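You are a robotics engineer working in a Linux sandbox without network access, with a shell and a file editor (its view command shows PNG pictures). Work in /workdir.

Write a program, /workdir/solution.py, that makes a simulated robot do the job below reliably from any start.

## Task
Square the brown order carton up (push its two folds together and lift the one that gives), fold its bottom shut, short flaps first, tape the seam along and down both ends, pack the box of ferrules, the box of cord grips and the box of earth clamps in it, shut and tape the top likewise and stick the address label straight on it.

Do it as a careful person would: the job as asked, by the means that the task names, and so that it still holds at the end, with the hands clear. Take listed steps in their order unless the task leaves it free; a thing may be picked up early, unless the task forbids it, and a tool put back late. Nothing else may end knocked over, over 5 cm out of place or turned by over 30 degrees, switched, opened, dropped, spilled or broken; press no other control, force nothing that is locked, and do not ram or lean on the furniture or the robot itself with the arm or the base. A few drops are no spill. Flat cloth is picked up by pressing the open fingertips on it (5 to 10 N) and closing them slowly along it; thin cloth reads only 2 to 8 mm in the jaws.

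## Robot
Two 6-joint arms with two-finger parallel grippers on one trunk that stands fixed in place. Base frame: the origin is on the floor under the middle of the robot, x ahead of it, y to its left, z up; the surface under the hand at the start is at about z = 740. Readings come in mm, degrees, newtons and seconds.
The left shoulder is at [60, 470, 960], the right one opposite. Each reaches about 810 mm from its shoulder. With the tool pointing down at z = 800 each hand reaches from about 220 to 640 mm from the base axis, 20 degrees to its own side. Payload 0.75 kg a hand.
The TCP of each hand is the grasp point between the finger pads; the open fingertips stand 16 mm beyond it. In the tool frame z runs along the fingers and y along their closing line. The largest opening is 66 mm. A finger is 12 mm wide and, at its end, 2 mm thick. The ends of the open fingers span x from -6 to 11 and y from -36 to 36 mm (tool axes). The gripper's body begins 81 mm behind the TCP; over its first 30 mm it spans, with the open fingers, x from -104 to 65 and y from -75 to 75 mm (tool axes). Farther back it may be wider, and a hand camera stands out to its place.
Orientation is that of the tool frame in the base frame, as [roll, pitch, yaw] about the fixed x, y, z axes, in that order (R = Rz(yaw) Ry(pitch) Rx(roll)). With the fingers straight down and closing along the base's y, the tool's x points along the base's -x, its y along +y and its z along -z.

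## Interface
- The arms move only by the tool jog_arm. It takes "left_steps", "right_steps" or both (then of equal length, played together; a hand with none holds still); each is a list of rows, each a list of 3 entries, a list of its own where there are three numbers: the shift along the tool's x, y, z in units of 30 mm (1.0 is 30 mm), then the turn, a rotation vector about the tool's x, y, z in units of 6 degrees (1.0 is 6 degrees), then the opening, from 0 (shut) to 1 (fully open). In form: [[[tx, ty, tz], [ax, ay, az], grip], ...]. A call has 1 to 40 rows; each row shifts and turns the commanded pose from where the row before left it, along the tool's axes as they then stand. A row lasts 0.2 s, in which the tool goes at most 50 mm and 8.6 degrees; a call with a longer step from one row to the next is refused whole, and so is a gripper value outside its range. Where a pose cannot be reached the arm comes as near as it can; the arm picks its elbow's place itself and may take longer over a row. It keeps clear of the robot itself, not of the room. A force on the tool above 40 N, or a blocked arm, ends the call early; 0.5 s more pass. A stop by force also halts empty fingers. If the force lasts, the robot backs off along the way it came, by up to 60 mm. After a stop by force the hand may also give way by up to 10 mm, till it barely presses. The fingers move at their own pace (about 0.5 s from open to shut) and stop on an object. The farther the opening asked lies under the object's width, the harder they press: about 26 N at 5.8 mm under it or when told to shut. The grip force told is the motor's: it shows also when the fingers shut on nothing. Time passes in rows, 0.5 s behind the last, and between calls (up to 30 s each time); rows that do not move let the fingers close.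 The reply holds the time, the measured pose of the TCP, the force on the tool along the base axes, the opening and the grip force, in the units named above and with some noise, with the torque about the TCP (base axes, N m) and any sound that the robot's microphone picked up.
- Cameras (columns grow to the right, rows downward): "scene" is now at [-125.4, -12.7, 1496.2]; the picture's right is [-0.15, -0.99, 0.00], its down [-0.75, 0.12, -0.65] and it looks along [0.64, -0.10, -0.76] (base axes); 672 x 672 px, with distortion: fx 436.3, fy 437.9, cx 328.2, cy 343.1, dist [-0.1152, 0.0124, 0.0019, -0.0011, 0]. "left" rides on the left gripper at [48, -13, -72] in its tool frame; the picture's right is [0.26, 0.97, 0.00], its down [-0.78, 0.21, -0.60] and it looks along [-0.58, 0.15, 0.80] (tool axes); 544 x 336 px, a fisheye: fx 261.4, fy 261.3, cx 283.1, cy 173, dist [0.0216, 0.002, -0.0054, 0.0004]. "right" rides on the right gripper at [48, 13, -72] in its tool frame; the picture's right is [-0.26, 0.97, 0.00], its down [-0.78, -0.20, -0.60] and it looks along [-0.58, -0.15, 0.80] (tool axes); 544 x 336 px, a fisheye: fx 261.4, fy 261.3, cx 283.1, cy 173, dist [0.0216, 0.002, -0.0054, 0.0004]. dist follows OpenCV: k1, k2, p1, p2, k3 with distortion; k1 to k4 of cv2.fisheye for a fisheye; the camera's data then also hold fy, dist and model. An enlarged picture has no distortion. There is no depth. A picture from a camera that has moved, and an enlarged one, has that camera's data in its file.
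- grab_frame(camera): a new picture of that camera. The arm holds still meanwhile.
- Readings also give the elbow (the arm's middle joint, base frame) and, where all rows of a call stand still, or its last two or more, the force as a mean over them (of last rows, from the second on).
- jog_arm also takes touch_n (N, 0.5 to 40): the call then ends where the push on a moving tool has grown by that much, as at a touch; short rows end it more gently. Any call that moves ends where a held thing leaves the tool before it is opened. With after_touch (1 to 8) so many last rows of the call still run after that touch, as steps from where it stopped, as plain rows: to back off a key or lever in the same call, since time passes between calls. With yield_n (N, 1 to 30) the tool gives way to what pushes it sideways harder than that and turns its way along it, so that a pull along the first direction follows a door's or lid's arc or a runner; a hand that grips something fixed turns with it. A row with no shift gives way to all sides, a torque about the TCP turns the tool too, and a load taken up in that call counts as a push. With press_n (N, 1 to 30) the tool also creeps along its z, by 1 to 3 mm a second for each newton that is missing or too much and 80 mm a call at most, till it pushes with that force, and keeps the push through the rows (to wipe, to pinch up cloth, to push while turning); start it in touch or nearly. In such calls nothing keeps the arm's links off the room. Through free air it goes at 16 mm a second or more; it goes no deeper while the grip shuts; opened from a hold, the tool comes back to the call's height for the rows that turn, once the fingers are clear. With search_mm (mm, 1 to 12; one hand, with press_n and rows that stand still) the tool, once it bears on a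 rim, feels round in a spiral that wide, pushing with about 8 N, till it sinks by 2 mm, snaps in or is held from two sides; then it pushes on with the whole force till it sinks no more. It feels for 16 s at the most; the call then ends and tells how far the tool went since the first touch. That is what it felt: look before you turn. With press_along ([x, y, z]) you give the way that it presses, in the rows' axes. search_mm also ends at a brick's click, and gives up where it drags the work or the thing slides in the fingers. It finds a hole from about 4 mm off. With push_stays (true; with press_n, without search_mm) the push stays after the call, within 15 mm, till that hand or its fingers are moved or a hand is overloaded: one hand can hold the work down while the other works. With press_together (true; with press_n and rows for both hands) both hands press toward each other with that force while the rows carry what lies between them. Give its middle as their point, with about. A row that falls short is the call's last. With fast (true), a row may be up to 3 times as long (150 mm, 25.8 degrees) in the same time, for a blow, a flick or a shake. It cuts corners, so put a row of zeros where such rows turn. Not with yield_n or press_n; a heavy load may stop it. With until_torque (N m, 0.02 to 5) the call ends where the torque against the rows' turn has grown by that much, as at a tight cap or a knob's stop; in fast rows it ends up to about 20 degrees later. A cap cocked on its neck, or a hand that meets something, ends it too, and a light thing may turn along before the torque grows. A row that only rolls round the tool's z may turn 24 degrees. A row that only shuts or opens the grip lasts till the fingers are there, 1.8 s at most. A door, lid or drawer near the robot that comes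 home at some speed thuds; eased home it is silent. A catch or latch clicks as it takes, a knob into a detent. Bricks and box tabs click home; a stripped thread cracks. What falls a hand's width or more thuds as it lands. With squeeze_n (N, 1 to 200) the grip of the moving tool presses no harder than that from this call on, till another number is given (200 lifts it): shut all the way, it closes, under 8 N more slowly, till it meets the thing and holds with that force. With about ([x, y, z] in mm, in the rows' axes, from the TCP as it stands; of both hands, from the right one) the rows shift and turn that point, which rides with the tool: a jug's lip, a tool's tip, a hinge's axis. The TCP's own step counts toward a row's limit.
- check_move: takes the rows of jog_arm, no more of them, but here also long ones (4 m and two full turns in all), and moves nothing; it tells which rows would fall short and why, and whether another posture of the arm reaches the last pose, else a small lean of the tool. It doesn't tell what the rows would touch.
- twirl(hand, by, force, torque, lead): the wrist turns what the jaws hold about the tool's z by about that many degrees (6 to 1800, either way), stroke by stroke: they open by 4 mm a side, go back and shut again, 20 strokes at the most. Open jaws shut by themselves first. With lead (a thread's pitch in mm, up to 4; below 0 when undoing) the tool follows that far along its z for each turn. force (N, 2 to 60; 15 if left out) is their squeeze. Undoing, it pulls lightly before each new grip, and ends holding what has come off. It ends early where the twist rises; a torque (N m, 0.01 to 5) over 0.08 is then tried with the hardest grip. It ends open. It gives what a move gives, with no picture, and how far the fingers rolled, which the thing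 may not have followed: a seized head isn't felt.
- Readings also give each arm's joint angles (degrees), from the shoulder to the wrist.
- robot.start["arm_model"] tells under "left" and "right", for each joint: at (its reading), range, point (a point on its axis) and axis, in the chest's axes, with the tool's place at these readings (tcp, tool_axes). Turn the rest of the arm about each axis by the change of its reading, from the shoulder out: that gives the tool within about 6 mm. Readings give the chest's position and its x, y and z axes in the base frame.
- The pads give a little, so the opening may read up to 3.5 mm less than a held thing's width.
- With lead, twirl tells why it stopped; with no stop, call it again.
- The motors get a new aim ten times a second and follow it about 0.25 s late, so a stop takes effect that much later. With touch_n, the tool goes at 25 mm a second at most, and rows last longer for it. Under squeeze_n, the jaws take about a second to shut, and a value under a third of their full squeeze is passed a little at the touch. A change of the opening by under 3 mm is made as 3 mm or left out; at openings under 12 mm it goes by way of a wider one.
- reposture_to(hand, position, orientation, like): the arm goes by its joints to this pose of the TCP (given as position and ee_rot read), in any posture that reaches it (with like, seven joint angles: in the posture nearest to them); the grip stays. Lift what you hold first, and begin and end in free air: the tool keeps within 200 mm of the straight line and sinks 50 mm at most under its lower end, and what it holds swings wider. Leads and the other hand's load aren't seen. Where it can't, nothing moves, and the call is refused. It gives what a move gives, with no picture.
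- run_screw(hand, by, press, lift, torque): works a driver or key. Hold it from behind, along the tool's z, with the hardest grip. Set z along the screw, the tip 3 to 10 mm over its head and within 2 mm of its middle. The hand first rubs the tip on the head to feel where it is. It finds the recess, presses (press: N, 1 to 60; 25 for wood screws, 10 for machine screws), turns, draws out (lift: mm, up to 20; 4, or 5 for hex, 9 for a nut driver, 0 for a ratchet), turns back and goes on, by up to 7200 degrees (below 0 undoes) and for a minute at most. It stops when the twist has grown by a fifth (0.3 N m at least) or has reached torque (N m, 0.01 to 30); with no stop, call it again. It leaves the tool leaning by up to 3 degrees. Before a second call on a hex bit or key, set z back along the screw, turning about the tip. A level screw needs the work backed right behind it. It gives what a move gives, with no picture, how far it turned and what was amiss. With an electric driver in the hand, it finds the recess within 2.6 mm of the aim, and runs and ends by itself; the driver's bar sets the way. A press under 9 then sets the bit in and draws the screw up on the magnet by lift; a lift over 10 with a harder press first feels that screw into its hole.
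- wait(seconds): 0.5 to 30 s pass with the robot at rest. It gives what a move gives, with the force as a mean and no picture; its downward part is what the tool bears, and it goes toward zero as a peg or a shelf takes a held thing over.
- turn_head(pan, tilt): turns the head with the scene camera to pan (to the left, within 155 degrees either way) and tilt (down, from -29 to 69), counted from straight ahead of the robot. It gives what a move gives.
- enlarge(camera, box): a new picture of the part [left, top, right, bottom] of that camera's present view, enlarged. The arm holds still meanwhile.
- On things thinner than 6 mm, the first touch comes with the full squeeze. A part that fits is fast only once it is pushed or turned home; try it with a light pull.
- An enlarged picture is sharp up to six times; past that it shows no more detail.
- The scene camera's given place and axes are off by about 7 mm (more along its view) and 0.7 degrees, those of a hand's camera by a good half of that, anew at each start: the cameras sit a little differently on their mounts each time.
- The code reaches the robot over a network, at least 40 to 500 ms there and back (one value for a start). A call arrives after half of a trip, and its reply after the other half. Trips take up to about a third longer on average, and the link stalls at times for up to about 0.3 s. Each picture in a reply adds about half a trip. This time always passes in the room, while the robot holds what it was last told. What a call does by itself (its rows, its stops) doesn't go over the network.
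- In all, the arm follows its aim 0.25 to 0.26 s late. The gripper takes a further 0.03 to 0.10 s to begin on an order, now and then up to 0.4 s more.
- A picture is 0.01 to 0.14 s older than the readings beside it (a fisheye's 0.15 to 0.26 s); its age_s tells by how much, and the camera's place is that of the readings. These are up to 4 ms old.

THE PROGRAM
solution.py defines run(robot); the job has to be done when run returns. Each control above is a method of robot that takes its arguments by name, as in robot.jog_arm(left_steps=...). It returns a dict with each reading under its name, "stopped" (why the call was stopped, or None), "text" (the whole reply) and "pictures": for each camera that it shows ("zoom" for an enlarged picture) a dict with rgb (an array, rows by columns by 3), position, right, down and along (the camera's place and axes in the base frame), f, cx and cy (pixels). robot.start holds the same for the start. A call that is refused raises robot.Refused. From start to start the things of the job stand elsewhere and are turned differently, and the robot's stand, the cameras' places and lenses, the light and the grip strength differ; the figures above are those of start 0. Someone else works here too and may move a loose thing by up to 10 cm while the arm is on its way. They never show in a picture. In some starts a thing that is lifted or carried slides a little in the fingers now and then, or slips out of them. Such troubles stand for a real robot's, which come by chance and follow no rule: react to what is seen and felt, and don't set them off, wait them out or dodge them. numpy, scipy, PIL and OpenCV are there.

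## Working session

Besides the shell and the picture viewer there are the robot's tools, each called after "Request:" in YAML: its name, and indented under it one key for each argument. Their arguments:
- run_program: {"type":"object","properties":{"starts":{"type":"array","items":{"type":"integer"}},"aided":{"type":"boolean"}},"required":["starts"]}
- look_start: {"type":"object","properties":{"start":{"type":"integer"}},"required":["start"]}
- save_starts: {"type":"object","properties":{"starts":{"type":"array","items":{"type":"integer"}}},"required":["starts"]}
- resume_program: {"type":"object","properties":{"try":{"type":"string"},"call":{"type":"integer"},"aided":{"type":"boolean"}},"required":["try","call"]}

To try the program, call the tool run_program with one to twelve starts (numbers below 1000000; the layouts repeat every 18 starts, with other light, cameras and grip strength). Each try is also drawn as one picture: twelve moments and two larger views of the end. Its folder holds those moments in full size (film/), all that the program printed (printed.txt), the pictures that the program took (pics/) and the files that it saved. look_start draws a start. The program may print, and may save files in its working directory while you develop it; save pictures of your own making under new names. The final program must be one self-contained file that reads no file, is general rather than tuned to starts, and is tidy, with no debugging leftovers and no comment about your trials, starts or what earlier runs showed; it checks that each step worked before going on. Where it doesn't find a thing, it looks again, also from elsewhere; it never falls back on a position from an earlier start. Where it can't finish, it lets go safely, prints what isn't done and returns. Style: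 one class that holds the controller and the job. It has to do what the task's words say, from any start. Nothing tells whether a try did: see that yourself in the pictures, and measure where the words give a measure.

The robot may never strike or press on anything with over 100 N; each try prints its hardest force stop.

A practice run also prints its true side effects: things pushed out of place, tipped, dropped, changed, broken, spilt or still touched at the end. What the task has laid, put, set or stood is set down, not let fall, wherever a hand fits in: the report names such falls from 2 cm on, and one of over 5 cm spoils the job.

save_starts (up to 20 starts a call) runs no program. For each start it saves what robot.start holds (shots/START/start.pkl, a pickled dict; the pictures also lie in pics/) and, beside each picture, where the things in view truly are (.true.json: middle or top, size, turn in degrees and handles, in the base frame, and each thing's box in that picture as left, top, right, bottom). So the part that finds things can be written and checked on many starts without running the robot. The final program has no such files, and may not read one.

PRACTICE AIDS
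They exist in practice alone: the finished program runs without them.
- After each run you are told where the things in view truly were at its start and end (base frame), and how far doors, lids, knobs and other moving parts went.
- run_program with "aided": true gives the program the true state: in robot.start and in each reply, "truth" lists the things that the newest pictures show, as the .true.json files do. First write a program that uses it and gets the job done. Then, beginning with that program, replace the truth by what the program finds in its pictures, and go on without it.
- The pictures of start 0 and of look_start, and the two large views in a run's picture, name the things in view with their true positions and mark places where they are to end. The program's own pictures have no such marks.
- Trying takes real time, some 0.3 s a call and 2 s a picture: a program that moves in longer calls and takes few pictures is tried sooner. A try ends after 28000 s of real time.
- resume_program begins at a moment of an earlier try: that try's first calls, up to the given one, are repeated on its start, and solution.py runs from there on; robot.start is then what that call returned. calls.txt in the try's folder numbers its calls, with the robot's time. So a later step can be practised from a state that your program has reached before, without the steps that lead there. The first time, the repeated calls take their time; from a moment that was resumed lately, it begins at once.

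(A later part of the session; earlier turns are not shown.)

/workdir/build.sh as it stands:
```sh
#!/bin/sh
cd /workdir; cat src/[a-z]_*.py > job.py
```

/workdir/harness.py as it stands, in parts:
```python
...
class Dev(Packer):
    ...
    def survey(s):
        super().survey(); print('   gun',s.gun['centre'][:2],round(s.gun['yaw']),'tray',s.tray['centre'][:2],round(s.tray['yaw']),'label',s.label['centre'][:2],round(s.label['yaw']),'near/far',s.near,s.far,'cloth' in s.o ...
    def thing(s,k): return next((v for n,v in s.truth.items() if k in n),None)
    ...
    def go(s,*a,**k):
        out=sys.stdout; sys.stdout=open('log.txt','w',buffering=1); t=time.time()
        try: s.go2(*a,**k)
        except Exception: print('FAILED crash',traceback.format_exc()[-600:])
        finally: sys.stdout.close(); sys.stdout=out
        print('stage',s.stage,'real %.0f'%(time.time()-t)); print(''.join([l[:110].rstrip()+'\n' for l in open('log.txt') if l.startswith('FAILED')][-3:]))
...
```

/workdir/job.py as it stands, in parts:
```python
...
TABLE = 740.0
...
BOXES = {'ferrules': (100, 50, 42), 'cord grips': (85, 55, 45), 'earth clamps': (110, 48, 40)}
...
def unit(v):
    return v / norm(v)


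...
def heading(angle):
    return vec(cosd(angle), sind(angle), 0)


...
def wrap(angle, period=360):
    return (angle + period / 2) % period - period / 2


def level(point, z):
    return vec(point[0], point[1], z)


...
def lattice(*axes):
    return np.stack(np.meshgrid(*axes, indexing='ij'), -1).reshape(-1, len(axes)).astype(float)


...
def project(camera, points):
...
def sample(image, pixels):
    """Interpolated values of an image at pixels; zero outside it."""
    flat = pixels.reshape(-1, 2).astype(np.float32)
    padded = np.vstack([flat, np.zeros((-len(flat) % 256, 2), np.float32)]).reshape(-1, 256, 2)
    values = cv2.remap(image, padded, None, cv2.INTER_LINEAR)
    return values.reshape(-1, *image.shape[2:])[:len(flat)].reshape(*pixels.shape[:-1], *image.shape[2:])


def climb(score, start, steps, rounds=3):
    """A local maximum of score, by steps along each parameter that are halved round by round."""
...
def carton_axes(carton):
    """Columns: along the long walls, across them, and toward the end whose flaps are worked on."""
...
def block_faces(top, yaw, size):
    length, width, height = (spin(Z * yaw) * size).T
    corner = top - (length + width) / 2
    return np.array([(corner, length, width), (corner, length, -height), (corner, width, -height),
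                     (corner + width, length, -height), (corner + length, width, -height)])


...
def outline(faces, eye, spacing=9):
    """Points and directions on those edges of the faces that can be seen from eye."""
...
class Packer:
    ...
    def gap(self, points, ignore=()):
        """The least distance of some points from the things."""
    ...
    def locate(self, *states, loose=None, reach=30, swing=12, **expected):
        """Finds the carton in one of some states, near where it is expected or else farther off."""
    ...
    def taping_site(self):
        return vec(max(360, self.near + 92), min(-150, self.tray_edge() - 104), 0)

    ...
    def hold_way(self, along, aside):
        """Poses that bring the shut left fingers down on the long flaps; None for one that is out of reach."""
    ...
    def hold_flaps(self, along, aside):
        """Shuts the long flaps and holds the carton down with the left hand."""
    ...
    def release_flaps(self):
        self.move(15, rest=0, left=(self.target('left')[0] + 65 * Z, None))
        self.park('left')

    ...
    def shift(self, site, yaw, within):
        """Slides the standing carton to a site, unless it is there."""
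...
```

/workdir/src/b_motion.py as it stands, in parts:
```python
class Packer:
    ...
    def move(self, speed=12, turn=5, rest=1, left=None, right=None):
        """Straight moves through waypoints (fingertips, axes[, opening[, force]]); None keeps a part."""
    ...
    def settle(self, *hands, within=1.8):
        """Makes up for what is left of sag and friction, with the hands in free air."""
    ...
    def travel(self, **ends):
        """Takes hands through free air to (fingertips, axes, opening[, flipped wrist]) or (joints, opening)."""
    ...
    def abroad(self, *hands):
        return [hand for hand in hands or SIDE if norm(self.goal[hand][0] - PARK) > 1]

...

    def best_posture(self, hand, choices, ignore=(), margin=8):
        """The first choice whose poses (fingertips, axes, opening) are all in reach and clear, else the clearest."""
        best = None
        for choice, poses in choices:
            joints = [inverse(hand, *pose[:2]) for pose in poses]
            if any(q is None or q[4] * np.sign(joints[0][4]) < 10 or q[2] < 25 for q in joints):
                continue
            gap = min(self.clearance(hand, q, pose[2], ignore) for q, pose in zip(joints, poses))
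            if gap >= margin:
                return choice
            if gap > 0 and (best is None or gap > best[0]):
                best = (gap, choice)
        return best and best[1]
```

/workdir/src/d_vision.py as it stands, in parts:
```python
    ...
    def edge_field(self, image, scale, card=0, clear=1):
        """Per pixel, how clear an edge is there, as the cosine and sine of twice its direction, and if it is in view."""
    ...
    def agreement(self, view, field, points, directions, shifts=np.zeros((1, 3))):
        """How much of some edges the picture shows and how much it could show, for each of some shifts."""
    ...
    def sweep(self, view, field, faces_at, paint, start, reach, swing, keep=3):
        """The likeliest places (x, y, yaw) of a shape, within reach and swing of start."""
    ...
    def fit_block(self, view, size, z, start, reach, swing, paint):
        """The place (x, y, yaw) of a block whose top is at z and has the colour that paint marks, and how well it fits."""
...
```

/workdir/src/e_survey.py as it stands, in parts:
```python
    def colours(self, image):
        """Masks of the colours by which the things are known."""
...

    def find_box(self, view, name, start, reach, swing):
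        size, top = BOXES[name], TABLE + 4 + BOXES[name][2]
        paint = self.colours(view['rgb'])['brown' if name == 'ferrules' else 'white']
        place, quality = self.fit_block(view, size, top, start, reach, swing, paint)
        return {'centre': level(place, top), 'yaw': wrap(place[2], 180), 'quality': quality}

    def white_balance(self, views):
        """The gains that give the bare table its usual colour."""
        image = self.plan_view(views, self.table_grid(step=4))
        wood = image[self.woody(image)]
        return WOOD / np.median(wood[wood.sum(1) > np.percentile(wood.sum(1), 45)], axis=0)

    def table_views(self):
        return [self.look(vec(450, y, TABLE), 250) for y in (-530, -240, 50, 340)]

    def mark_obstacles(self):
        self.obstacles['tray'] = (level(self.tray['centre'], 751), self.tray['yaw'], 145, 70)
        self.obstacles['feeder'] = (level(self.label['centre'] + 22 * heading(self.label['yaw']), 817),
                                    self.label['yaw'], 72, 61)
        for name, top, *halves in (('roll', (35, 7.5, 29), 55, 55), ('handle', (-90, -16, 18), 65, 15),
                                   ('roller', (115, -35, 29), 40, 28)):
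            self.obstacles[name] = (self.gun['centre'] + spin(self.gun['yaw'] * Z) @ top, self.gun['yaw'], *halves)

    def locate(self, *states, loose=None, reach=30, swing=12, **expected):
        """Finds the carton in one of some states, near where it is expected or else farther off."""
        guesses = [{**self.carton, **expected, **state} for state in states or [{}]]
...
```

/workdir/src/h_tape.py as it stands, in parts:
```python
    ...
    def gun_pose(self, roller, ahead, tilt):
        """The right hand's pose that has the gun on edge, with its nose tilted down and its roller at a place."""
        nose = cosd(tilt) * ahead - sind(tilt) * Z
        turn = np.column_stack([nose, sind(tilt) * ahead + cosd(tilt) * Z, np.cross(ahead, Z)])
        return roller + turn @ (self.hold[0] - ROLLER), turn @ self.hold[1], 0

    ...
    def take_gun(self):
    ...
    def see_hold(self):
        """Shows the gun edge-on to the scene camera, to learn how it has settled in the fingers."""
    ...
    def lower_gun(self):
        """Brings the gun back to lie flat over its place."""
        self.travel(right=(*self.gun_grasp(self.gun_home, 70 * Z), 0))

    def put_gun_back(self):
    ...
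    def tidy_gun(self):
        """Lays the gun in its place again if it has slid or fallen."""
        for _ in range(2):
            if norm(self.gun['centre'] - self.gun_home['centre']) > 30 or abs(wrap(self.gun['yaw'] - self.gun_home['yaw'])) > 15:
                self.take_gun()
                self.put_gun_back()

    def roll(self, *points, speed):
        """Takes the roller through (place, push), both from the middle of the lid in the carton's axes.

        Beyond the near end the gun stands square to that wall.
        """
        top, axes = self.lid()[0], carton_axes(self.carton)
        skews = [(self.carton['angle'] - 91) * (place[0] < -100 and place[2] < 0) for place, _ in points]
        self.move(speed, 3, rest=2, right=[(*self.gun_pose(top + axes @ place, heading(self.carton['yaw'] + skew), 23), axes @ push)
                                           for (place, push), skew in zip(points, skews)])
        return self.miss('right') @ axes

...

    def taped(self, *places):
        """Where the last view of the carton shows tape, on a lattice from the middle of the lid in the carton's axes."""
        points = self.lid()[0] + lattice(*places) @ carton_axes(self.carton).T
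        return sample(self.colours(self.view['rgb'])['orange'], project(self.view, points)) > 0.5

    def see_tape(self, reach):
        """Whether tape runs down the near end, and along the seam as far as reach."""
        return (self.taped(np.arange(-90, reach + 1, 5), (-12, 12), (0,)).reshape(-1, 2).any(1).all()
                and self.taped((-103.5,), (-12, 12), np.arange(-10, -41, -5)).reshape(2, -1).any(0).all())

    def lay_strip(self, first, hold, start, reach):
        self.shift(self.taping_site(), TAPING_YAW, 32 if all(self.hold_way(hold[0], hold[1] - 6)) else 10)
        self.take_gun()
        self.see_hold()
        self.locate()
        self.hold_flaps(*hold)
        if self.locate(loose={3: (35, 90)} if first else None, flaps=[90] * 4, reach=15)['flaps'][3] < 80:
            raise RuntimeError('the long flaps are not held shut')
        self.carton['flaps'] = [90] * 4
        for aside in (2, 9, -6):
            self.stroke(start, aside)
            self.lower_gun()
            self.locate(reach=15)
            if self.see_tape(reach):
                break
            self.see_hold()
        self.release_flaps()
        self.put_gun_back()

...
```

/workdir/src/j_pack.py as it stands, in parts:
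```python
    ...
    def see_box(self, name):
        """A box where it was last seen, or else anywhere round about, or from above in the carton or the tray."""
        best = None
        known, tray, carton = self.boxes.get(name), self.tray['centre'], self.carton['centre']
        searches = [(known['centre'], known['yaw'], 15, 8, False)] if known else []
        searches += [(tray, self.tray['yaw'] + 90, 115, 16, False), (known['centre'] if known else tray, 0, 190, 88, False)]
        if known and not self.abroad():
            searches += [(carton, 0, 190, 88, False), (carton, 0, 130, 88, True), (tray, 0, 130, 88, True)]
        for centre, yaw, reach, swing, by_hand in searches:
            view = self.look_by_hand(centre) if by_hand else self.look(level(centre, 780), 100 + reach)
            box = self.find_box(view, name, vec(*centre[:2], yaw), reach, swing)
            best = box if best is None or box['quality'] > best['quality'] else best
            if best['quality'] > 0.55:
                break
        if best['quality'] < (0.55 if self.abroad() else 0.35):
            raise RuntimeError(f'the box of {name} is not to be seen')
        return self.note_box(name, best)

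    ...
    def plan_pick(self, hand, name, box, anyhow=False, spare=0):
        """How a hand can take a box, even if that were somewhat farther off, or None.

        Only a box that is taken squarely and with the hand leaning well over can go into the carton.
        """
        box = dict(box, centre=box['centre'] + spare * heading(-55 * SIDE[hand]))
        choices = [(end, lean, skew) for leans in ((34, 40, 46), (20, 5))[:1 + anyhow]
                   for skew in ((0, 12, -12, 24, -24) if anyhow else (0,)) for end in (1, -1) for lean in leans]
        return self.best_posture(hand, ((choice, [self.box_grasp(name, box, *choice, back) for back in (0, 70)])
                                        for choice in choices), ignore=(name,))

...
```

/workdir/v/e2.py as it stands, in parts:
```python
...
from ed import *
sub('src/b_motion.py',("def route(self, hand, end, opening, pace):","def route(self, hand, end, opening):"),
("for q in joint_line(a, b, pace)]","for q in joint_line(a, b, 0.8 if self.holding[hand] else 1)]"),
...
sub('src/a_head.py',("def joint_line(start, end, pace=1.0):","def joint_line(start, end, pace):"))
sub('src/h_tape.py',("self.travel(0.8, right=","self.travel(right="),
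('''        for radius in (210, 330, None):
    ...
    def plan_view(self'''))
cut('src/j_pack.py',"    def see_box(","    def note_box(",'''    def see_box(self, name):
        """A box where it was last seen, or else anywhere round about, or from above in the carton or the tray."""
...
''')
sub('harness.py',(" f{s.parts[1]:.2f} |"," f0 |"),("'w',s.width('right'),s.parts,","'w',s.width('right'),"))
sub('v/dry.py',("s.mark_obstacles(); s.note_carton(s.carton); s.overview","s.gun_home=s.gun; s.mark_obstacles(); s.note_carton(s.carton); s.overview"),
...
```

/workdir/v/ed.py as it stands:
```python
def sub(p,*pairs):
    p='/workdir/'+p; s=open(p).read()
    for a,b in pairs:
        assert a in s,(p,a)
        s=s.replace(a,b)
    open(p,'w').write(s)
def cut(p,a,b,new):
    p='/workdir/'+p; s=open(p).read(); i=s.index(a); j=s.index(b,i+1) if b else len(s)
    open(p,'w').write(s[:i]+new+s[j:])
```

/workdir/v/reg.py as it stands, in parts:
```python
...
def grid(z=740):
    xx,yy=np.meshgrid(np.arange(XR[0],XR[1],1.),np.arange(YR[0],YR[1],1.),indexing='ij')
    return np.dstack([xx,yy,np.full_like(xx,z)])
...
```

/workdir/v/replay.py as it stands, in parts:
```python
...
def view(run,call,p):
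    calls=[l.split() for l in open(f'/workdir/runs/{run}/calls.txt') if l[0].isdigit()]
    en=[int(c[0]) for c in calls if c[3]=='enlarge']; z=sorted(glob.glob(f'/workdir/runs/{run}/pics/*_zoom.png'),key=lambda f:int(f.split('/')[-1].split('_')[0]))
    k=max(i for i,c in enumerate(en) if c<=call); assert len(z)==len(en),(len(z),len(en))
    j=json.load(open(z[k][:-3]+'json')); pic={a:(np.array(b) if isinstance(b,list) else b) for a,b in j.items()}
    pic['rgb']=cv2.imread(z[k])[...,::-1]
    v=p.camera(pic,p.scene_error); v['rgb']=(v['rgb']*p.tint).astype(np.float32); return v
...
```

```bash
cd /workdir; cp -r src src_bak104; cat v/ed.py; cat v/dry.py; cat v/dryall.sh
```

```text
def sub(p,*pairs):
    p='/workdir/'+p; s=open(p).read()
    for a,b in pairs:
        assert a in s,(p,a)
        s=s.replace(a,b)
    open(p,'w').write(s)
def cut(p,a,b,new):
    p='/workdir/'+p; s=open(p).read(); i=s.index(a); j=s.index(b,i+1) if b else len(s)
    open(p,'w').write(s[:i]+new+s[j:])
import sys; sys.path.insert(0,'/workdir')
from job import *
import pickle, traceback, copy, time
np.set_printoptions(precision=0,suppress=True,linewidth=200)
LAY=pickle.load(open('/workdir/v/layouts.pkl','rb'))
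LAY[4]['near']=300; LAY[15]['carton'].update(centre=vec(510,-223,0),yaw=-10)
import os; V=os.environ.get('V')
class R:
    class Refused(Exception): pass
    start={h+'_joint angles':np.insert(PARK,2,0) for h in SIDE}
    def wait(s,seconds): return s.start
class Dry(Packer):
    def __init__(s,n):
        super().__init__(R()); L=copy.deepcopy(LAY[n]); s.L=L; s.adrift=set()
        for k in('gun','tray','label','near','far','carton'): setattr(s,k,L[k])
        del s.obstacles['unknown']; s.obstacles.update(L['obstacles'])
        if not any('leaflet' in k for k in s.obstacles) or n==17:
            s.far=max(s.carton['centre'][0]+190,600)
            for back in (0,30,60,90): s.obstacles[f'leaflet {back}']=(vec(s.far+back+60,s.tray['centre'][1]-200,800+2.3*back),0,60,212)
        s.gun_home=s.gun; s.mark_obstacles(); s.note_carton(s.carton); s.overview={'position':vec(-125,-12,1496)}; s.rows=0; s.low={}; s.w={}
        if len(L['boxes'])<3: L['boxes']={k:dict(centre=level(s.tray['centre']+e*92*heading(s.tray['yaw']),744+BOXES[k][2]),yaw=s.tray['yaw']+90) for k,e in zip(BOXES,(-1,0,1))}
        for k in BOXES: s.note_box(k,L['boxes'][k])
    def joints(s,h): return s.goal[h][0] if hasattr(s,'goal') else PARK
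    def width(s,h): return s.w.get(h,22)
    def play(s,paths,**o):
        s.rows+=max(map(len,paths.values()))+3
        for h,p in paths.items():
            last=s.goal[h][0]
            for q,w,f in p:
                tip,ax,J,_=arm_chain(h,q); P=np.vstack([hand_hull(h,round(w)),s.carried[h]])@ax.T+tip
                for name,(top,yaw,a,b) in s.obstacles.items():
                    if name=='carton' or name==getattr(s,'taking',0): continue
                    l=(P-top)@spin(Z*yaw); g=np.c_[abs(l[:,:2])-(a,b),l[:,2]]; d=(np.linalg.norm(np.maximum(g,0),axis=1)+np.minimum(g.max(1),0)).min()
                    if d<6 and not(name=='tray' and (d>3 or s.holding[h])):
                        k=h[0]+':'+name[:4]; s.low[k]=min(s.low.get(k,99),round(d))
                        if V and d<1: i=(np.linalg.norm(np.maximum(g,0),axis=1)+np.minimum(g.max(1),0)).argmin(); print('        hit',k,round(d),(P[i]-tip)@ax,P[i])
                if abs(q-last).max()>26: s.low[h[0]+':jump']=max(s.low.get(h[0]+':jump',0),round(abs(q-last).max()))
                if q[2]<20: s.low[h[0]+':q3']=round(min(s.low.get(h[0]+':q3',99),q[2]))
                last=q
            s.goal[h]=p[-1]
            if V: print('   ',traceback.extract_stack()[-3].name,traceback.extract_stack()[-3].lineno,h[0],len(p),forward(h,last)[0],last)
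        return True
    def settle(s,*h,**k): pass
    def anchor(s,h): pass
    def feel(s,h,p,w): s.move(**{h:p}); return 0
    def look(s,*a): pass
    def locate(s,*states,loose=None,reach=0,swing=0,**e): return s.note_carton({**s.carton,**e,**(states[0] if states else {})})
    def see_gun(s): s.w['right']=22; return s.gun
    def see_label(s):
        if norm(s.goal['left'][0]-PARK)>1:
            e=s.overview['position']; P=s.body('left',*s.goal['left'][:2]); P=on_height(e,P-e,815); L=(P-s.label['centre'])@spin(Z*s.label['yaw'])
            s.low['hide']=round(np.max(abs(L[:,:2])-(50,32),axis=1).min())
        return s.label
    def take_label(s,spot): r=super().take_label(spot); s.low['turn']=r; s.low['tilt']=round(np.degrees(np.arcsin(-s.holding['left'][2][2,2]))); s.got=1; return r
    def see_over_lid(s,up): return hasattr(s,'got') and dict(centre=s.lid()[0]+33*s.lid()[2],yaw=s.carton['yaw'])
    def see_hold(s):
        s.show_gun()
    def see_tape(s,r): s.n=getattr(s,'n',0)+1; return s.n%3!=1
    def see_flap(s,f,a,b): s.park('right'); s.note_carton(s.carton); return s.carton['flaps'][f]
    def see_box(s,n): s.w={h:BOXES[n][1] for h in SIDE}; return s.note_box(n,s.boxes.get(n) or s.L['boxes'][n])
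    def put_in(s,h,n): s.low['by']=h[0]; super().put_in(h,n)
    def turning_site(s): t=time.time(); r=super().turning_site(); s.low['site']=(*[int(x) for x in r[0][:2]],r[1],round(time.time()-t,1)); return r
    def take_box(s,h,n,*a): s.taking=n; super().take_box(h,n,*a)
    def taped(s,*a): return np.zeros(3)
    def hand_over(s,n,h): t=time.time(); super().hand_over(n,h); s.low['over']=(*[int(x) for x in s.boxes[n]['centre']],round(s.boxes[n]['yaw']),round(time.time()-t,1))
if __name__=='__main__':
  for n in map(int,sys.argv[1:]) if sys.argv[1:] else range(18):
    d=Dry(n); out=[]; t=time.time()
    for i,(name,f) in enumerate(d.steps()[1:]):
        d.low={}; V=os.environ.get('V')==str(i+1)
        try: f()
        except RuntimeError as e:
            tb=[x for x in traceback.extract_tb(e.__traceback__) if x.name not in('move','travel','route','<module>','approach','roll','park')]
            out.append(f'[{i+1} FAIL {tb[-1].name}:{tb[-1].lineno} {e}]')
            if i+1<4: break
            for h in SIDE: d.goal[h]=(PARK,66,np.zeros(3)); d.empty(h)
            d.mark_obstacles()
            if i+1 in(4,12): d.carton['flaps']=[90]*4
            if i+1 in(5,13): d.carton['yaw']=-10
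            if i+1==7: d.carton.update(lie='upright',flaps=[0]*4,centre=vec(385,d.tray_edge()-192,0))
        skip={**dict.fromkeys((4,6,12,14),('r:roll','r:hand')),15:('l:feed',)}.get(i+1,())
        low={k:v for k,v in d.low.items() if not any(x in k for x in skip)}
        if low: out.append(f'{i+1}:'+','.join(f'{k}={v}' for k,v in low.items()))
    print(n,f'{d.rows*.2:.0f}s/{time.time()-t:.0f}',' '.join(out),flush=True)
cd /workdir; ./build.sh; cd v; (python3 dry.py 0 1 2 3 4 5 6 7 8 > d1.txt 2>&1 & python3 dry.py 9 10 11 12 13 14 15 16 17 > d2.txt 2>&1; wait); cat d1.txt d2.txt | sed 's/hand cannot reach/!/g; s/the //g' | cut -c1-330
```

```bash
cd /workdir; ./lg 104_start42 "ferrules done" 60 170
```

```text
(no output)
```

```bash
cd /workdir; cat lg; grep -n "done" runs/104_start42/log.txt | head -20; sed -n '/turning it over done/,$p' runs/104_start42/log.txt | cut -c1-170 | head -60
```

```text
#!/bin/sh
# lg RUN_START from-pattern [n]
awk -v p="$2" '$0~p{f=1} f' runs/$1/log.txt | sed 's/  */ /g; s/ z866 tilt 90//; s/ z79[78] tilt 90//' | cut -c1-${4:-170} | head -${3:-30}
9:== finding the things done: call 66 t=122
19:== squaring the carton up done: call 102 t=204
23:== standing it bottom up done: call 115 t=239
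41:== folding its bottom done: call 180 t=399
62:== taping one end of its bottom done: call 232 t=505
68:== turning it round done: call 254 t=557
90:== taping the other end of its bottom done: call 310 t=674
97:== turning it over done: call 344 t=754
== turning it over done: call 344 t=754
   #345 upright [ 328.5 -176.9] yaw -0.1 ang 93 [0 0 0 0] q0.45 f0 | err [  5.9 142.1] -0.1 z797 tilt 90 th 87.2 fB90
   #346 ferrules q0.80 [530.  101.9] (array([ 6. , -3.1]), -1)
   #347 ferrules q0.79 [530.  101.9] (array([ 6. , -3.1]), -1)
   #349 ferrules q0.67 [530.  102.4] (array([ 6. , -2.6]), 0)
   #361 ferrules q0.65 [473.5 -42.5] (array([ 2.5, -1.5]), -1)
FAILED #361 the box of ferrules is out of reach [('pack', 1718), ('take_box', 1636), ('approach', 522), ('plan', 1632)]
   #361 L [ 301.6  469.3 1056. ] err [ 0.5 -0.7  0.6] [ 0.1 -0.2 -0.1] w 66.0 0.1 q [  0 -22 110   0  92   0]
   #361 R [ 301.4 -468.6 1058.4] err [0.4 1.4 3. ] [ 0.2 -0.5  0.2] w 66.0 0.0 q [  0 -22 110   0  92   0]
   #362 upright [ 328.5 -176.9] yaw 0.1 ang 93 [0 0 0 0] q0.45 f0 | err [  5.9 142.1] 0.1 z797 tilt 90 th 87.2 fB90
   #363 ferrules q0.66 [473.5 -42.5] (array([ 2.5, -1.5]), -1)
   #364 ferrules q0.66 [473.5 -42.5] (array([ 2.5, -1.5]), -1)
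   #366 ferrules q0.47 [473.5 -42.5] (array([ 2.5, -1.5]), 0)
   #367 ferrules q0.27 [386.5 206.4] (array([-84.5, 247.4]), -20)
   #368 ferrules q0.60 [ 662.5 -142. ] (array([ 191.5, -101. ]), -23)
FAILED #368 the box of ferrules is out of reach [('hand_over', 1683), ('take_box', 1636), ('approach', 522), ('plan', 1632)]
   #368 L [464.5 -27.4 828.1] err [-2.7 -0.8  0. ] [ 0.3 -0.1 -0.4] w 66.0 0.1 q [ 47  45  69  20  36 -35]
   #368 R [ 301.4 -468.6 1058.4] err [0.4 1.4 3. ] [ 0.2 -0.5  0.2] w 66.0 0.0 q [  0 -22 110   0  92   0]
   #371 upright [ 328.5 -176.9] yaw 0.1 ang 93 [0 0 0 0] q0.45 f0 | err [  5.9 142.1] 0.1 z797 tilt 90 th 87.2 fB90
   #372 ferrules q0.61 [ 660.5 -142. ] (array([ 189.5, -101. ]), -24)
   #373 ferrules q0.63 [ 660.5 -142. ] (array([ 189.5, -101. ]), -24)
FAILED #373 the box of ferrules is out of reach [('hand_over', 1683), ('take_box', 1636), ('approach', 522), ('plan', 1632)]
   #373 L [ 302.1  468.8 1056.3] err [ 1.  -1.2  0.9] [0.1 0.1 0.2] w 66.0 0.0 q [  0 -22 110   0  92   1]
   #373 R [ 301.4 -468.6 1058.4] err [0.4 1.4 3. ] [ 0.2 -0.5  0.2] w 66.0 0.1 q [  0 -22 110   0  92   0]
```

```bash
cd /workdir; grep -n "fit_block\|self.far" src/*.py; cat > /tmp/e.py <<'EOF'
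import sys; sys.path.insert(0,'/workdir/v')
from ed import *
cut('src/h_tape.py','    def roll(self, *points, speed):','    def taped(self','''    def roll(self, *points, speed, wall=False):
        """Takes the roller through (place, push), both from the middle of the lid in the carton's axes.

        At the near wall the gun stands square to it, and as level as the table lets it, so that the push turns it little.
        """
        top, axes = self.lid()[0], carton_axes(self.carton)
        ahead = heading(self.carton['yaw'] + wall * (self.carton['angle'] - 91))
        tilts = [np.interp(top[2] + place[2], (797, 843, 858), (22.5, 11.3, 8)) if wall else 23 for place, _ in points]
        self.move(speed, 3, rest=2, right=[(*self.gun_pose(top + axes @ place, ahead, tilt), axes @ push)
                                           for (place, push), tilt in zip(points, tilts)])
        return self.miss('right') @ axes

    def press_roller(self, place, push):
        """Sets the roller on a face, and returns the place where it bears a push."""
        for _ in range(3):
            miss = self.roll((place, push), speed=5, wall=push[0] > 0) @ unit(push)
            place = place + unit(push) * np.clip(miss, -6, 6)
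            if abs(miss) < 3:
                break
        return place

    def stroke(self, start, aside):
        """Draws the roller from a place on the seam along it, and presses the tape down the near end bit by bit."""
        top, ahead, _ = self.lid()
        free, down, push = np.zeros(3), -5 * Z, 4 * X
        self.travel(right=(*self.gun_pose(top + min(start - 40, 0) * ahead + 85 * Z, ahead, 23), True))
        self.roll((vec(start, aside, 45), free), speed=12)
        self.settle('right')
        self.roll((vec(start, aside, 24), free), speed=12)
        up = self.press_roller(vec(start, aside + 1.5, 15), down)[2]
        self.roll((vec(-99, aside + 1.5, up), down - 0.5 * X), (vec(-111, aside + 1.5, up - 4), X - 3 * Z),
                  (vec(-124, aside, up - 12), free), speed=7)
        self.roll((vec(-128, aside, up - 26), free), speed=7, wall=True)
        place = self.press_roller(vec(-117, aside + 2, up - 26), push)
        for height in up - vec(18, 26, 34, 42, 50, 58, 65):
            off = place[1] + self.miss('right') @ self.lid()[2] - aside
            last, place = place, vec(place[0], place[1] - 0.8 * off, height)
            self.roll((last - 6 * X, free), (place - 6 * X, free), (place, push), speed=8, wall=True)
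        self.roll((place - 12 * X, free), (vec(-150, 0, 40), free), speed=12, wall=True)

''')
cut('src/h_tape.py','    def lay_strip(self',None,'''    def lay_strip(self, first, hold, start, aside):
        self.shift(self.taping_site(), TAPING_YAW, 32 if all(self.hold_way(hold[0], hold[1] - 6)) else 10)
        self.take_gun()
        self.see_hold()
        self.locate()
        self.hold_flaps(*hold)
        if self.locate(loose={3: (35, 90)} if first else None, flaps=[90] * 4, reach=15)['flaps'][3] < 80:
            raise RuntimeError('the long flaps are not held shut')
        self.carton['flaps'] = [90] * 4
        self.stroke(start, aside)
        self.lower_gun()
        self.release_flaps()
        self.put_gun_back()

    def tape(self, first):
        """Shuts the long flaps and tapes the near part of the seam; the second strip overlaps the first."""
        hold, start, reach = ((40, -11), -50, -60) if first else ((0, 48), 66, 90)
        for aside in (2, 7, -3, None):
            self.tidy_gun()
            self.locate(loose=dict.fromkeys((1, 3), (35, 90)) if first else None)
            if min(self.carton['flaps'][1::2]) > 75 and self.see_tape(reach):
                self.carton['flaps'] = [90] * 4
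                return
            if aside is not None:
                self.lay_strip(first, hold, start, aside)
        raise RuntimeError('the tape does not cover the seam and its end')
''')
sub('src/b_motion.py',
 ('def best_posture(self, hand, choices, ignore=(), margin=8):','def best_posture(self, hand, choices, ignore=(), need=0):'),
 ('if gap >= margin:','if gap >= 8:'),('if gap > 0 and (best is None','if gap > need and (best is None'))
sub('src/j_pack.py',
 ("""        searches = [(known['centre'], known['yaw'], 15, 8, False)] if known else []
        searches += [(tray, self.tray['yaw'] + 90, 115, 16, False), (known['centre'] if known else tray, 0, 190, 88, False)]
        if known and not self.abroad():
            searches += [(carton, 0, 190, 88, False), (carton, 0, 130, 88, True), (tray, 0, 130, 88, True)]
        for centre, yaw, reach, swing, by_hand in searches:
""","""        searches = [(tray, self.tray['yaw'] + 90, 115, 16, False), (known['centre'] if known else tray, 0, 190, 88, False)]
        if known:
            searches = [(known['centre'], known['yaw'], 15, 8, False), *searches,
                        (carton, 0, 190, 88, False), (carton, 0, 130, 88, True), (tray, 0, 130, 88, True)]
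        for centre, yaw, reach, swing, by_hand in searches[:1] if self.abroad() else searches:
"""),
 ("for choice in choices), ignore=(name,))","for choice in choices), ignore=(name,), need=spare / 2)"),
)
EOF
python3 /tmp/e.py; grep -n "margin" src/*.py
```

```text
src/d_vision.py:87:    def fit_block(self, view, size, z, start, reach, swing, paint):
src/e_survey.py:65:        self.far = grid[-1, 0, 0]
src/e_survey.py:70:                self.far = min(end[0] for end in ends)
src/e_survey.py:81:        place, quality = self.fit_block(view, size, top, start, reach, swing, paint)
src/j_pack.py:65:    def reaches_carton(self, hand, carton, margin=0):
src/j_pack.py:66:        carton = dict(carton, centre=carton['centre'] + margin * heading(-60 * SIDE[hand]))
```

```bash
cd /workdir; cat > /tmp/e.py <<'EOF'
import sys; sys.path.insert(0,'/workdir/v')
from ed import *
sub('src/h_tape.py',("if min(self.carton['flaps'][1::2]) > 75 and self.see_tape(reach):","if self.see_tape(reach):"))
sub('src/e_survey.py',("        self.far = grid[-1, 0, 0]\n",""),("                self.far = min(end[0] for end in ends)\n",""))
cut('src/e_survey.py','    def find_box(self','    def white_balance','')
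cut('src/d_vision.py','    def fit_block(self',None,'''    def find_box(self, view, name, start, reach, swing):
        """The place of a box within reach and swing of start (x, y, yaw), and how well it fits there."""
        def faces_at(values):
            return block_faces(level(values, top), values[2], BOXES[name])

        def score(values):
            faces = faces_at(values)
            points, directions = outline(faces[:1], view['position'], 4)
            lengthwise = abs(directions @ heading(values[2])) > 0.5
            shares = [np.divide(*self.agreement(view, fine, points[some], directions[some]))[0]
                      for some in (lengthwise, ~lengthwise)]
            inside = faces[0, 0] + lattice(np.linspace(0.08, 0.92, 5), np.linspace(0.1, 0.9, 4)) @ faces[0, 1:]
            return (0.7 * min(shares) + 0.3 * max(shares)) * min(1, 0.3 + sample(paint, project(view, inside)).mean())

        top = TABLE + 4 + BOXES[name][2]
        paint = self.colours(view['rgb'])['brown' if name == 'ferrules' else 'white']
        fine = self.edge_field(view['rgb'], 1.2)
        places = self.sweep(view, self.edge_field(view['rgb'], 2.5), lambda v: (faces_at(v), faces_at(v)[:1]), paint,
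                            start, reach, swing, keep=6)
        others = [thing for thing in self.obstacles if not thing.startswith('leaflet')]
        fits = [climb(score, place, (2, 2, 2)) for place in places if self.gap(level(place, top)[None], others) > 0]
        place, quality = max(fits, key=lambda fit: fit[1], default=(start, 0))
        return {'centre': level(place, top), 'yaw': wrap(place[2], 180), 'quality': quality}

''')
sub('harness.py',("'near/far',s.near,s.far,","'near',s.near,"))
sub('v/dry.py',("s.n%3!=1","s.n%2!=1"))
EOF
python3 /tmp/e.py; sh v/dryall.sh | grep -v '^(\|^None'
```

```text
0 1100s/7 7:site=(335, -246, 0, 1.1) 8:by=r 9:by=r 10:by=r 13:l:plat=5 15:hide=14,turn=-35,tilt=25
1 992s/6 1:l:ferr=5 7:site=(349, -98, 0, 1.1) 8:by=l 9:by=l 10:by=l 13:l:plat=5 15:hide=23,turn=-35,tilt=25
2 1016s/6 7:site=(349, -138, 0, 1.2) 8:by=l 9:by=l 10:by=l 13:l:plat=5 15:hide=16,turn=-35,tilt=25
3 988s/6 1:l:ferr=6 7:site=(335, -148, 0, 1.2) 8:by=l 9:by=l 10:by=l 13:l:plat=5 15:hide=14,turn=-35,tilt=25
4 1107s/7 1:l:ferr=5 7:site=(395, -248, 0, 0.7) 8:by=r 9:by=r 10:over=(418, 6, 784, 2, 0.1),by=r 15:hide=10,turn=-35,tilt=25
5 994s/6 7:site=(335, -95, 0, 1.2) 8:by=l 9:by=l 10:by=l 13:l:plat=5 15:hide=17,turn=-35,tilt=25
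6 1006s/7 1:l:eart=6 7:site=(335, -175, 0, 1.3) 8:over=(290, -30, 782, -38, 0.5),by=r 9:by=r 10:by=r 13:l:plat=5 15:hide=16,turn=-35,tilt=25
7 1001s/6 1:l:ferr=6 7:site=(335, -198, 0, 1.3) 8:by=r 9:by=r 10:over=(340, 42, 784, 2, 0.2),by=r 13:l:plat=5 15:hide=13,turn=-35,tilt=25
8 1004s/6 7:site=(335, -100, 0, 1.2) 8:by=l 9:by=l 10:by=l 13:l:plat=5 15:hide=18,turn=-35,tilt=25
9 1015s/6 7:site=(335, -148, 0, 1.1) 8:by=l 9:by=l 10:by=l 13:l:plat=5 15:hide=15,turn=-35,tilt=25
10 1028s/6 7:site=(335, -222, 0, 1.1) 8:by=r 9:by=r 10:over=(344, 42, 784, -89, 0.2),by=r 13:l:plat=5 15:hide=10,turn=-25,tilt=25
11 986s/6 7:site=(335, -48, 0, 1.1) 8:by=l 9:by=l 10:by=l 13:l:plat=5 15:hide=20,turn=-35,tilt=25
12 1006s/6 7:site=(335, -199, 0, 1.2) 8:by=r 9:by=r 10:over=(366, 42, 784, 2, 0.2),by=r 13:l:plat=5 15:hide=5,turn=-35,tilt=25
13 1106s/6 1:r:roll=-1 4:r:plat=-1 6:r:plat=-1 7:site=(335, -272, -3, 0.7),l:cord=6 8:by=r 9:by=r 10:by=r 12:r:plat=-1 13:l:plat=5 14:r:plat=-1 15:hide=13,l:clot=5,turn=-35,tilt=25
14 1001s/6 7:site=(335, -93, 0, 1.2) 8:by=l 9:by=l 10:by=l 13:l:plat=5 15:hide=25,turn=-45,tilt=25
15 1071s/8 7:site=(335, -213, 0, 1.3) 8:by=r 9:over=(478, -6, 785, 84, 1.6),by=r 10:over=(358, 54, 784, 90, 0.3),by=r 13:l:plat=5 15:hide=11,l:clot=3,turn=-15,tilt=25,l:plat=4
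16 1096s/7 7:site=(335, -248, 0, 1.2) 8:by=r 9:by=r 10:by=r 13:l:plat=5 15:hide=7,turn=-35,tilt=25
17 991s/6 1:l:ferr=6 7:site=(353, -79, 0, 1.2) 8:by=l 9:by=l 10:by=l 13:l:plat=5 15:hide=16,turn=-35,tilt=25
```

```bash
cd /workdir; cat > solution.py <<'EOF'
import sys; sys.path.insert(0,'/workdir')
from harness import *
def run(robot):
    d=Dev(robot); d.go(tries=3)
EOF
python3 -c "import solution"
```

```text
(no output)
```

Request:
run_program:
  starts: [42,49,54,55,57,58,59,65,66,67,69,70]
  aided: true

```text
start 42: the program ran to its end; ended at 751 s after 355 calls; force stops 0; side effects: none; picture: runs/105_start42/film.png
truly, at the start (base frame, mm): brown order carton middle [427.0, -99.0, 742.0], turned -91.0 degrees; box of ferrules middle [524.0, 105.0, 765.0], turned 97.0 degrees; brown order carton inside top [377.0, -98.0, 813.0], turned -91.0 degrees; box of cord grips middle [432.0, 98.0, 766.0], turned 90.0 degrees; box of earth clamps middle [340.0, 91.0, 764.0], turned 96.0 degrees; address label middle [454.0, 275.0, 815.0], turned -91.0 degrees; order tray middle [432.0, 98.0, 745.0], turned 94.0 degrees; label feeder middle [487.0, 274.0, 777.0], turned -91.0 degrees; brown order carton left bottom flap middle [340.0, -67.0, 748.0], turned to 0.0 degrees (shut 90.0, open 0.0); brown order carton front bottom flap middle [336.0, -97.0, 742.0], turned to 0.0 degrees (shut 90.0, open 0.0); brown order carton left wall middle [428.0, -69.0, 748.0], turned to 2.0 degrees (shut 90.0, open 0.0); brown order carton back bottom flap middle [332.0, -237.0, 751.0], turned to 0.0 degrees (shut 90.0, open 0.0); brown order carton back wall middle [424.0, -239.0, 751.0], turned to 178.0 degrees (shut 90.0, open 0.0); brown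 order carton left top flap middle [515.0, -71.0, 748.0], turned to 0.0 degrees (shut 90.0, open 0.0); brown order carton front top flap middle [518.0, -101.0, 742.0], turned to 0.0 degrees (shut 90.0, open 0.0); brown order carton back top flap middle [515.0, -241.0, 751.0], turned to 0.0 degrees (shut 90.0, open 0.0)
truly, at the end (base frame, mm): brown order carton middle [326.0, -248.0, 797.0], turned -179.0 degrees; box of ferrules middle [480.0, -41.0, 761.0], turned 112.0 degrees; brown order carton inside top [325.0, -176.0, 748.0], turned -179.0 degrees; box of cord grips middle [432.0, 98.0, 766.0], turned 90.0 degrees; box of earth clamps middle [340.0, 91.0, 764.0], turned 96.0 degrees; address label middle [454.0, 275.0, 815.0], turned -91.0 degrees; brown order carton front top flap middle [326.0, -248.0, 889.0], turned to 0.4 degrees (shut 90.0, open 0.0); green tape gun middle [409.0, -471.0, 769.0], turned 9.0 degrees; brown order carton right top flap middle [221.0, -178.0, 885.0], turned to 0.1 degrees (shut 90.0, open 0.0); brown order carton left top flap middle [424.0, -174.0, 885.0], turned to 0.0 degrees (shut 90.0, open 0.0); label feeder middle [487.0, 274.0, 777.0], turned -91.0 degrees; brown order carton back top flap middle [319.0, -105.0, 889.0], turned to 1.5 degrees (shut 90.0, open 0.0); orange work t-shirt middle [573.0, 519.0, 780.0], its own corners (two of the hem, then the upper outer ends) [[451.0, 522.0, 742.0], [582.0, 531.0, 742.0], [475.0, 406.0, 749.0], [488.0, 583.0, 741.0]], the middle of its top edge [688.0, 493.0, 745.0], 14% lying open; brown order carton right wall middle [221.0, -178.0, 797.0], turned to 88.2 degrees (shut 90.0, open 0.0); brown order carton front bottom flap middle [325.0, -212.0, 742.0], turned to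 90.0 degrees (shut 90.0, open 0.0); brown order carton left wall middle [424.0, -174.0, 797.0], turned to 88.2 degrees (shut 90.0, open 0.0)
truly, parts that move: brown order carton left bottom flap turns from 90 (shut) to 0 (open) degrees: 0 at the start, 0 to 162.8 on the way, 93.1 at the end; brown order carton front bottom flap turns from 90 (shut) to 0 (open) degrees: 0 at the start, 0 to 90.6 on the way, 90 at the end; brown order carton left wall turns from 90 (shut) to 0 (open) degrees: 2 at the start, 2 to 135.1 on the way, 88.2 at the end; brown order carton back bottom flap turns from 90 (shut) to 0 (open) degrees: 0 at the start, -10.9 to 91 on the way, 90.5 at the end; brown order carton back wall turns from 90 (shut) to 0 (open) degrees: 178 at the start, 45 to 178 on the way, 91.8 at the end; brown order carton left top flap turns from 90 (shut) to 0 (open) degrees: 0 at the start, 0 to 0 on the way, 0 at the end; brown order carton front top flap turns from 90 (shut) to 0 (open) degrees: 0 at the start, 0 to 5 on the way, 0.4 at the end; brown order carton back top flap turns from 90 (shut) to 0 (open) degrees: 0 at the start, -0.7 to 3.8 on the way, 1.5 at the end
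stage 8 real 1245
FAILED #336 the box of ferrules is out of reach [('pack', 1714), ('take_box', 1632), ('approach', 522), ('plan
FAILED #339 the box of ferrules is out of reach [('pack', 1714), ('take_box', 1632), ('approach', 522), ('plan
FAILED #349 there is no room to hand the box of ferrules over [('pack', 1711), ('hand_over', 1698)]

start 49: the program ran to its end; ended at 1807 s after 815 calls; force stops 0; side effects: none; picture: runs/105_start49/film.png
truly, at the start (base frame, mm): box of ferrules middle [285.0, -22.0, 765.0], turned -88.0 degrees; brown order carton inside top [345.0, -223.0, 813.0], turned -111.0 degrees; box of cord grips middle [377.0, -23.0, 766.0], turned -95.0 degrees; box of earth clamps middle [469.0, -24.0, 764.0], turned -89.0 degrees; address label middle [437.0, 147.0, 815.0], turned -96.0 degrees; brown order carton back wall middle [340.0, -372.0, 751.0], turned to 178.0 degrees (shut 90.0, open 0.0); brown order carton back top flap middle [425.0, -405.0, 751.0], turned to 0.0 degrees (shut 90.0, open 0.0); brown order carton back bottom flap middle [255.0, -338.0, 751.0], turned to 0.0 degrees (shut 90.0, open 0.0); brown order carton left wall middle [402.0, -213.0, 748.0], turned to 2.0 degrees (shut 90.0, open 0.0); brown order carton front top flap middle [476.0, -275.0, 742.0], turned to 0.0 degrees (shut 90.0, open 0.0); brown order carton left top flap middle [483.0, -245.0, 748.0], turned to 0.0 degrees (shut 90.0, open 0.0); brown order carton front bottom flap middle [306.0, -208.0, 742.0], turned to 0.0 degrees (shut 90.0, open 0.0); brown order carton left bottom flap middle [321.0, -181.0, 748.0], turned to 0.0 degrees (shut 90.0, open 0.0); order tray middle [377.0, -23.0, 745.0], turned -91.0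 degrees; green tape gun middle [345.0, -597.0, 769.0], turned 10.0 degrees; label feeder middle [470.0, 143.0, 777.0], turned -96.0 degrees
truly, at the end (base frame, mm): brown order carton middle [374.0, -134.0, 797.0], turned -11.0 degrees; box of ferrules middle [433.0, -233.0, 768.0], turned 81.0 degrees; brown order carton inside top [360.0, -205.0, 748.0], turned -11.0 degrees; box of cord grips middle [376.0, -227.0, 768.0], turned 81.0 degrees; box of earth clamps middle [313.0, -208.0, 767.0], turned 82.0 degrees; address label middle [369.0, -173.0, 855.0], turned -103.0 degrees; brown order carton back top flap middle [360.0, -242.0, 854.0], turned to 89.2 degrees (shut 90.0, open 0.0); green tape gun middle [349.0, -593.0, 769.0], turned 10.0 degrees; brown order carton back wall middle [353.0, -277.0, 797.0], turned to 92.7 degrees (shut 90.0, open 0.0); brown order carton left top flap middle [299.0, -192.0, 849.0], turned to 90.0 degrees (shut 90.0, open 0.0); brown order carton right top flap middle [428.0, -219.0, 849.0], turned to 90.0 degrees (shut 90.0, open 0.0); brown order carton front top flap middle [367.0, -169.0, 853.0], turned to 90.3 degrees (shut 90.0, open 0.0); orange work t-shirt middle [523.0, 369.0, 780.0], its own corners (two of the hem, then the upper outer ends) [[401.0, 372.0, 742.0], [532.0, 381.0, 742.0], [425.0, 256.0, 749.0], [438.0, 433.0, 741.0]], the middle of its top edge [638.0, 343.0, 745.0], 14% lying open; brown order carton left wall middle [263.0, -187.0, 797.0], turned to 87.3 degrees (shut 90.0, open 0.0); brown order carton right wall middle [464.0, -224.0, 797.0], turned to 87.3 degrees (shut 90.0, open 0.0); brown order carton back bottom flap middle [360.0, -242.0, 742.0], turned to 90.0 degrees (shut 90.0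, open 0.0)
truly, parts that move: brown order carton back wall turns from 90 (shut) to 0 (open) degrees: 178 at the start, 45 to 178 on the way, 92.7 at the end; brown order carton back top flap turns from 90 (shut) to 0 (open) degrees: 0 at the start, -0.9 to 90.3 on the way, 89.2 at the end; brown order carton back bottom flap turns from 90 (shut) to 0 (open) degrees: 0 at the start, -8.5 to 90.7 on the way, 90 at the end; brown order carton left wall turns from 90 (shut) to 0 (open) degrees: 2 at the start, 2 to 135.1 on the way, 87.3 at the end; brown order carton front top flap turns from 90 (shut) to 0 (open) degrees: 0 at the start, -7.9 to 90.5 on the way, 90.3 at the end; brown order carton left top flap turns from 90 (shut) to 0 (open) degrees: 0 at the start, -1.5 to 150.1 on the way, 90 at the end; brown order carton front bottom flap turns from 90 (shut) to 0 (open) degrees: 0 at the start, 0 to 90.4 on the way, 90 at the end; brown order carton left bottom flap turns from 90 (shut) to 0 (open) degrees: 0 at the start, 0 to 163.1 on the way, 89.7 at the end
stage 16 real 2807
FAILED #116 the carton is not square [('square', 1082)]

start 54: the program ran to its end; ended at 1529 s after 754 calls; force stops 0; side effects: none; picture: runs/105_start54/film.png
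truly, at the start (base frame, mm): brown order carton middle [408.0, -176.0, 742.0], turned -93.0 degrees; box of ferrules middle [296.0, 17.0, 765.0], turned -86.0 degrees; brown order carton inside top [358.0, -173.0, 813.0], turned -93.0 degrees; box of cord grips middle [388.0, 19.0, 766.0], turned -93.0 degrees; box of earth clamps middle [480.0, 20.0, 764.0], turned -87.0 degrees; address label middle [476.0, 187.0, 815.0], turned -93.0 degrees; brown order carton back wall middle [401.0, -315.0, 751.0], turned to 178.0 degrees (shut 90.0, open 0.0); brown order carton back top flap middle [492.0, -320.0, 751.0], turned to 0.0 degrees (shut 90.0, open 0.0); brown order carton back bottom flap middle [309.0, -311.0, 751.0], turned to 0.0 degrees (shut 90.0, open 0.0); order tray middle [388.0, 19.0, 745.0], turned -89.0 degrees; brown order carton front top flap middle [499.0, -180.0, 742.0], turned to 0.0 degrees (shut 90.0, open 0.0); brown order carton left wall middle [409.0, -146.0, 748.0], turned to 2.0 degrees (shut 90.0, open 0.0); brown order carton left top flap middle [497.0, -150.0, 748.0], turned to 0.0 degrees (shut 90.0, open 0.0); brown order carton front bottom flap middle [317.0, -171.0, 742.0], turned to 0.0 degrees (shut 90.0, open 0.0); label feeder middle [509.0, 185.0, 777.0], turned -93.0 degrees; brown order carton left bottom flap middle [322.0, -141.0, 748.0], turned to 0.0 degrees (shut 90.0, open 0.0)
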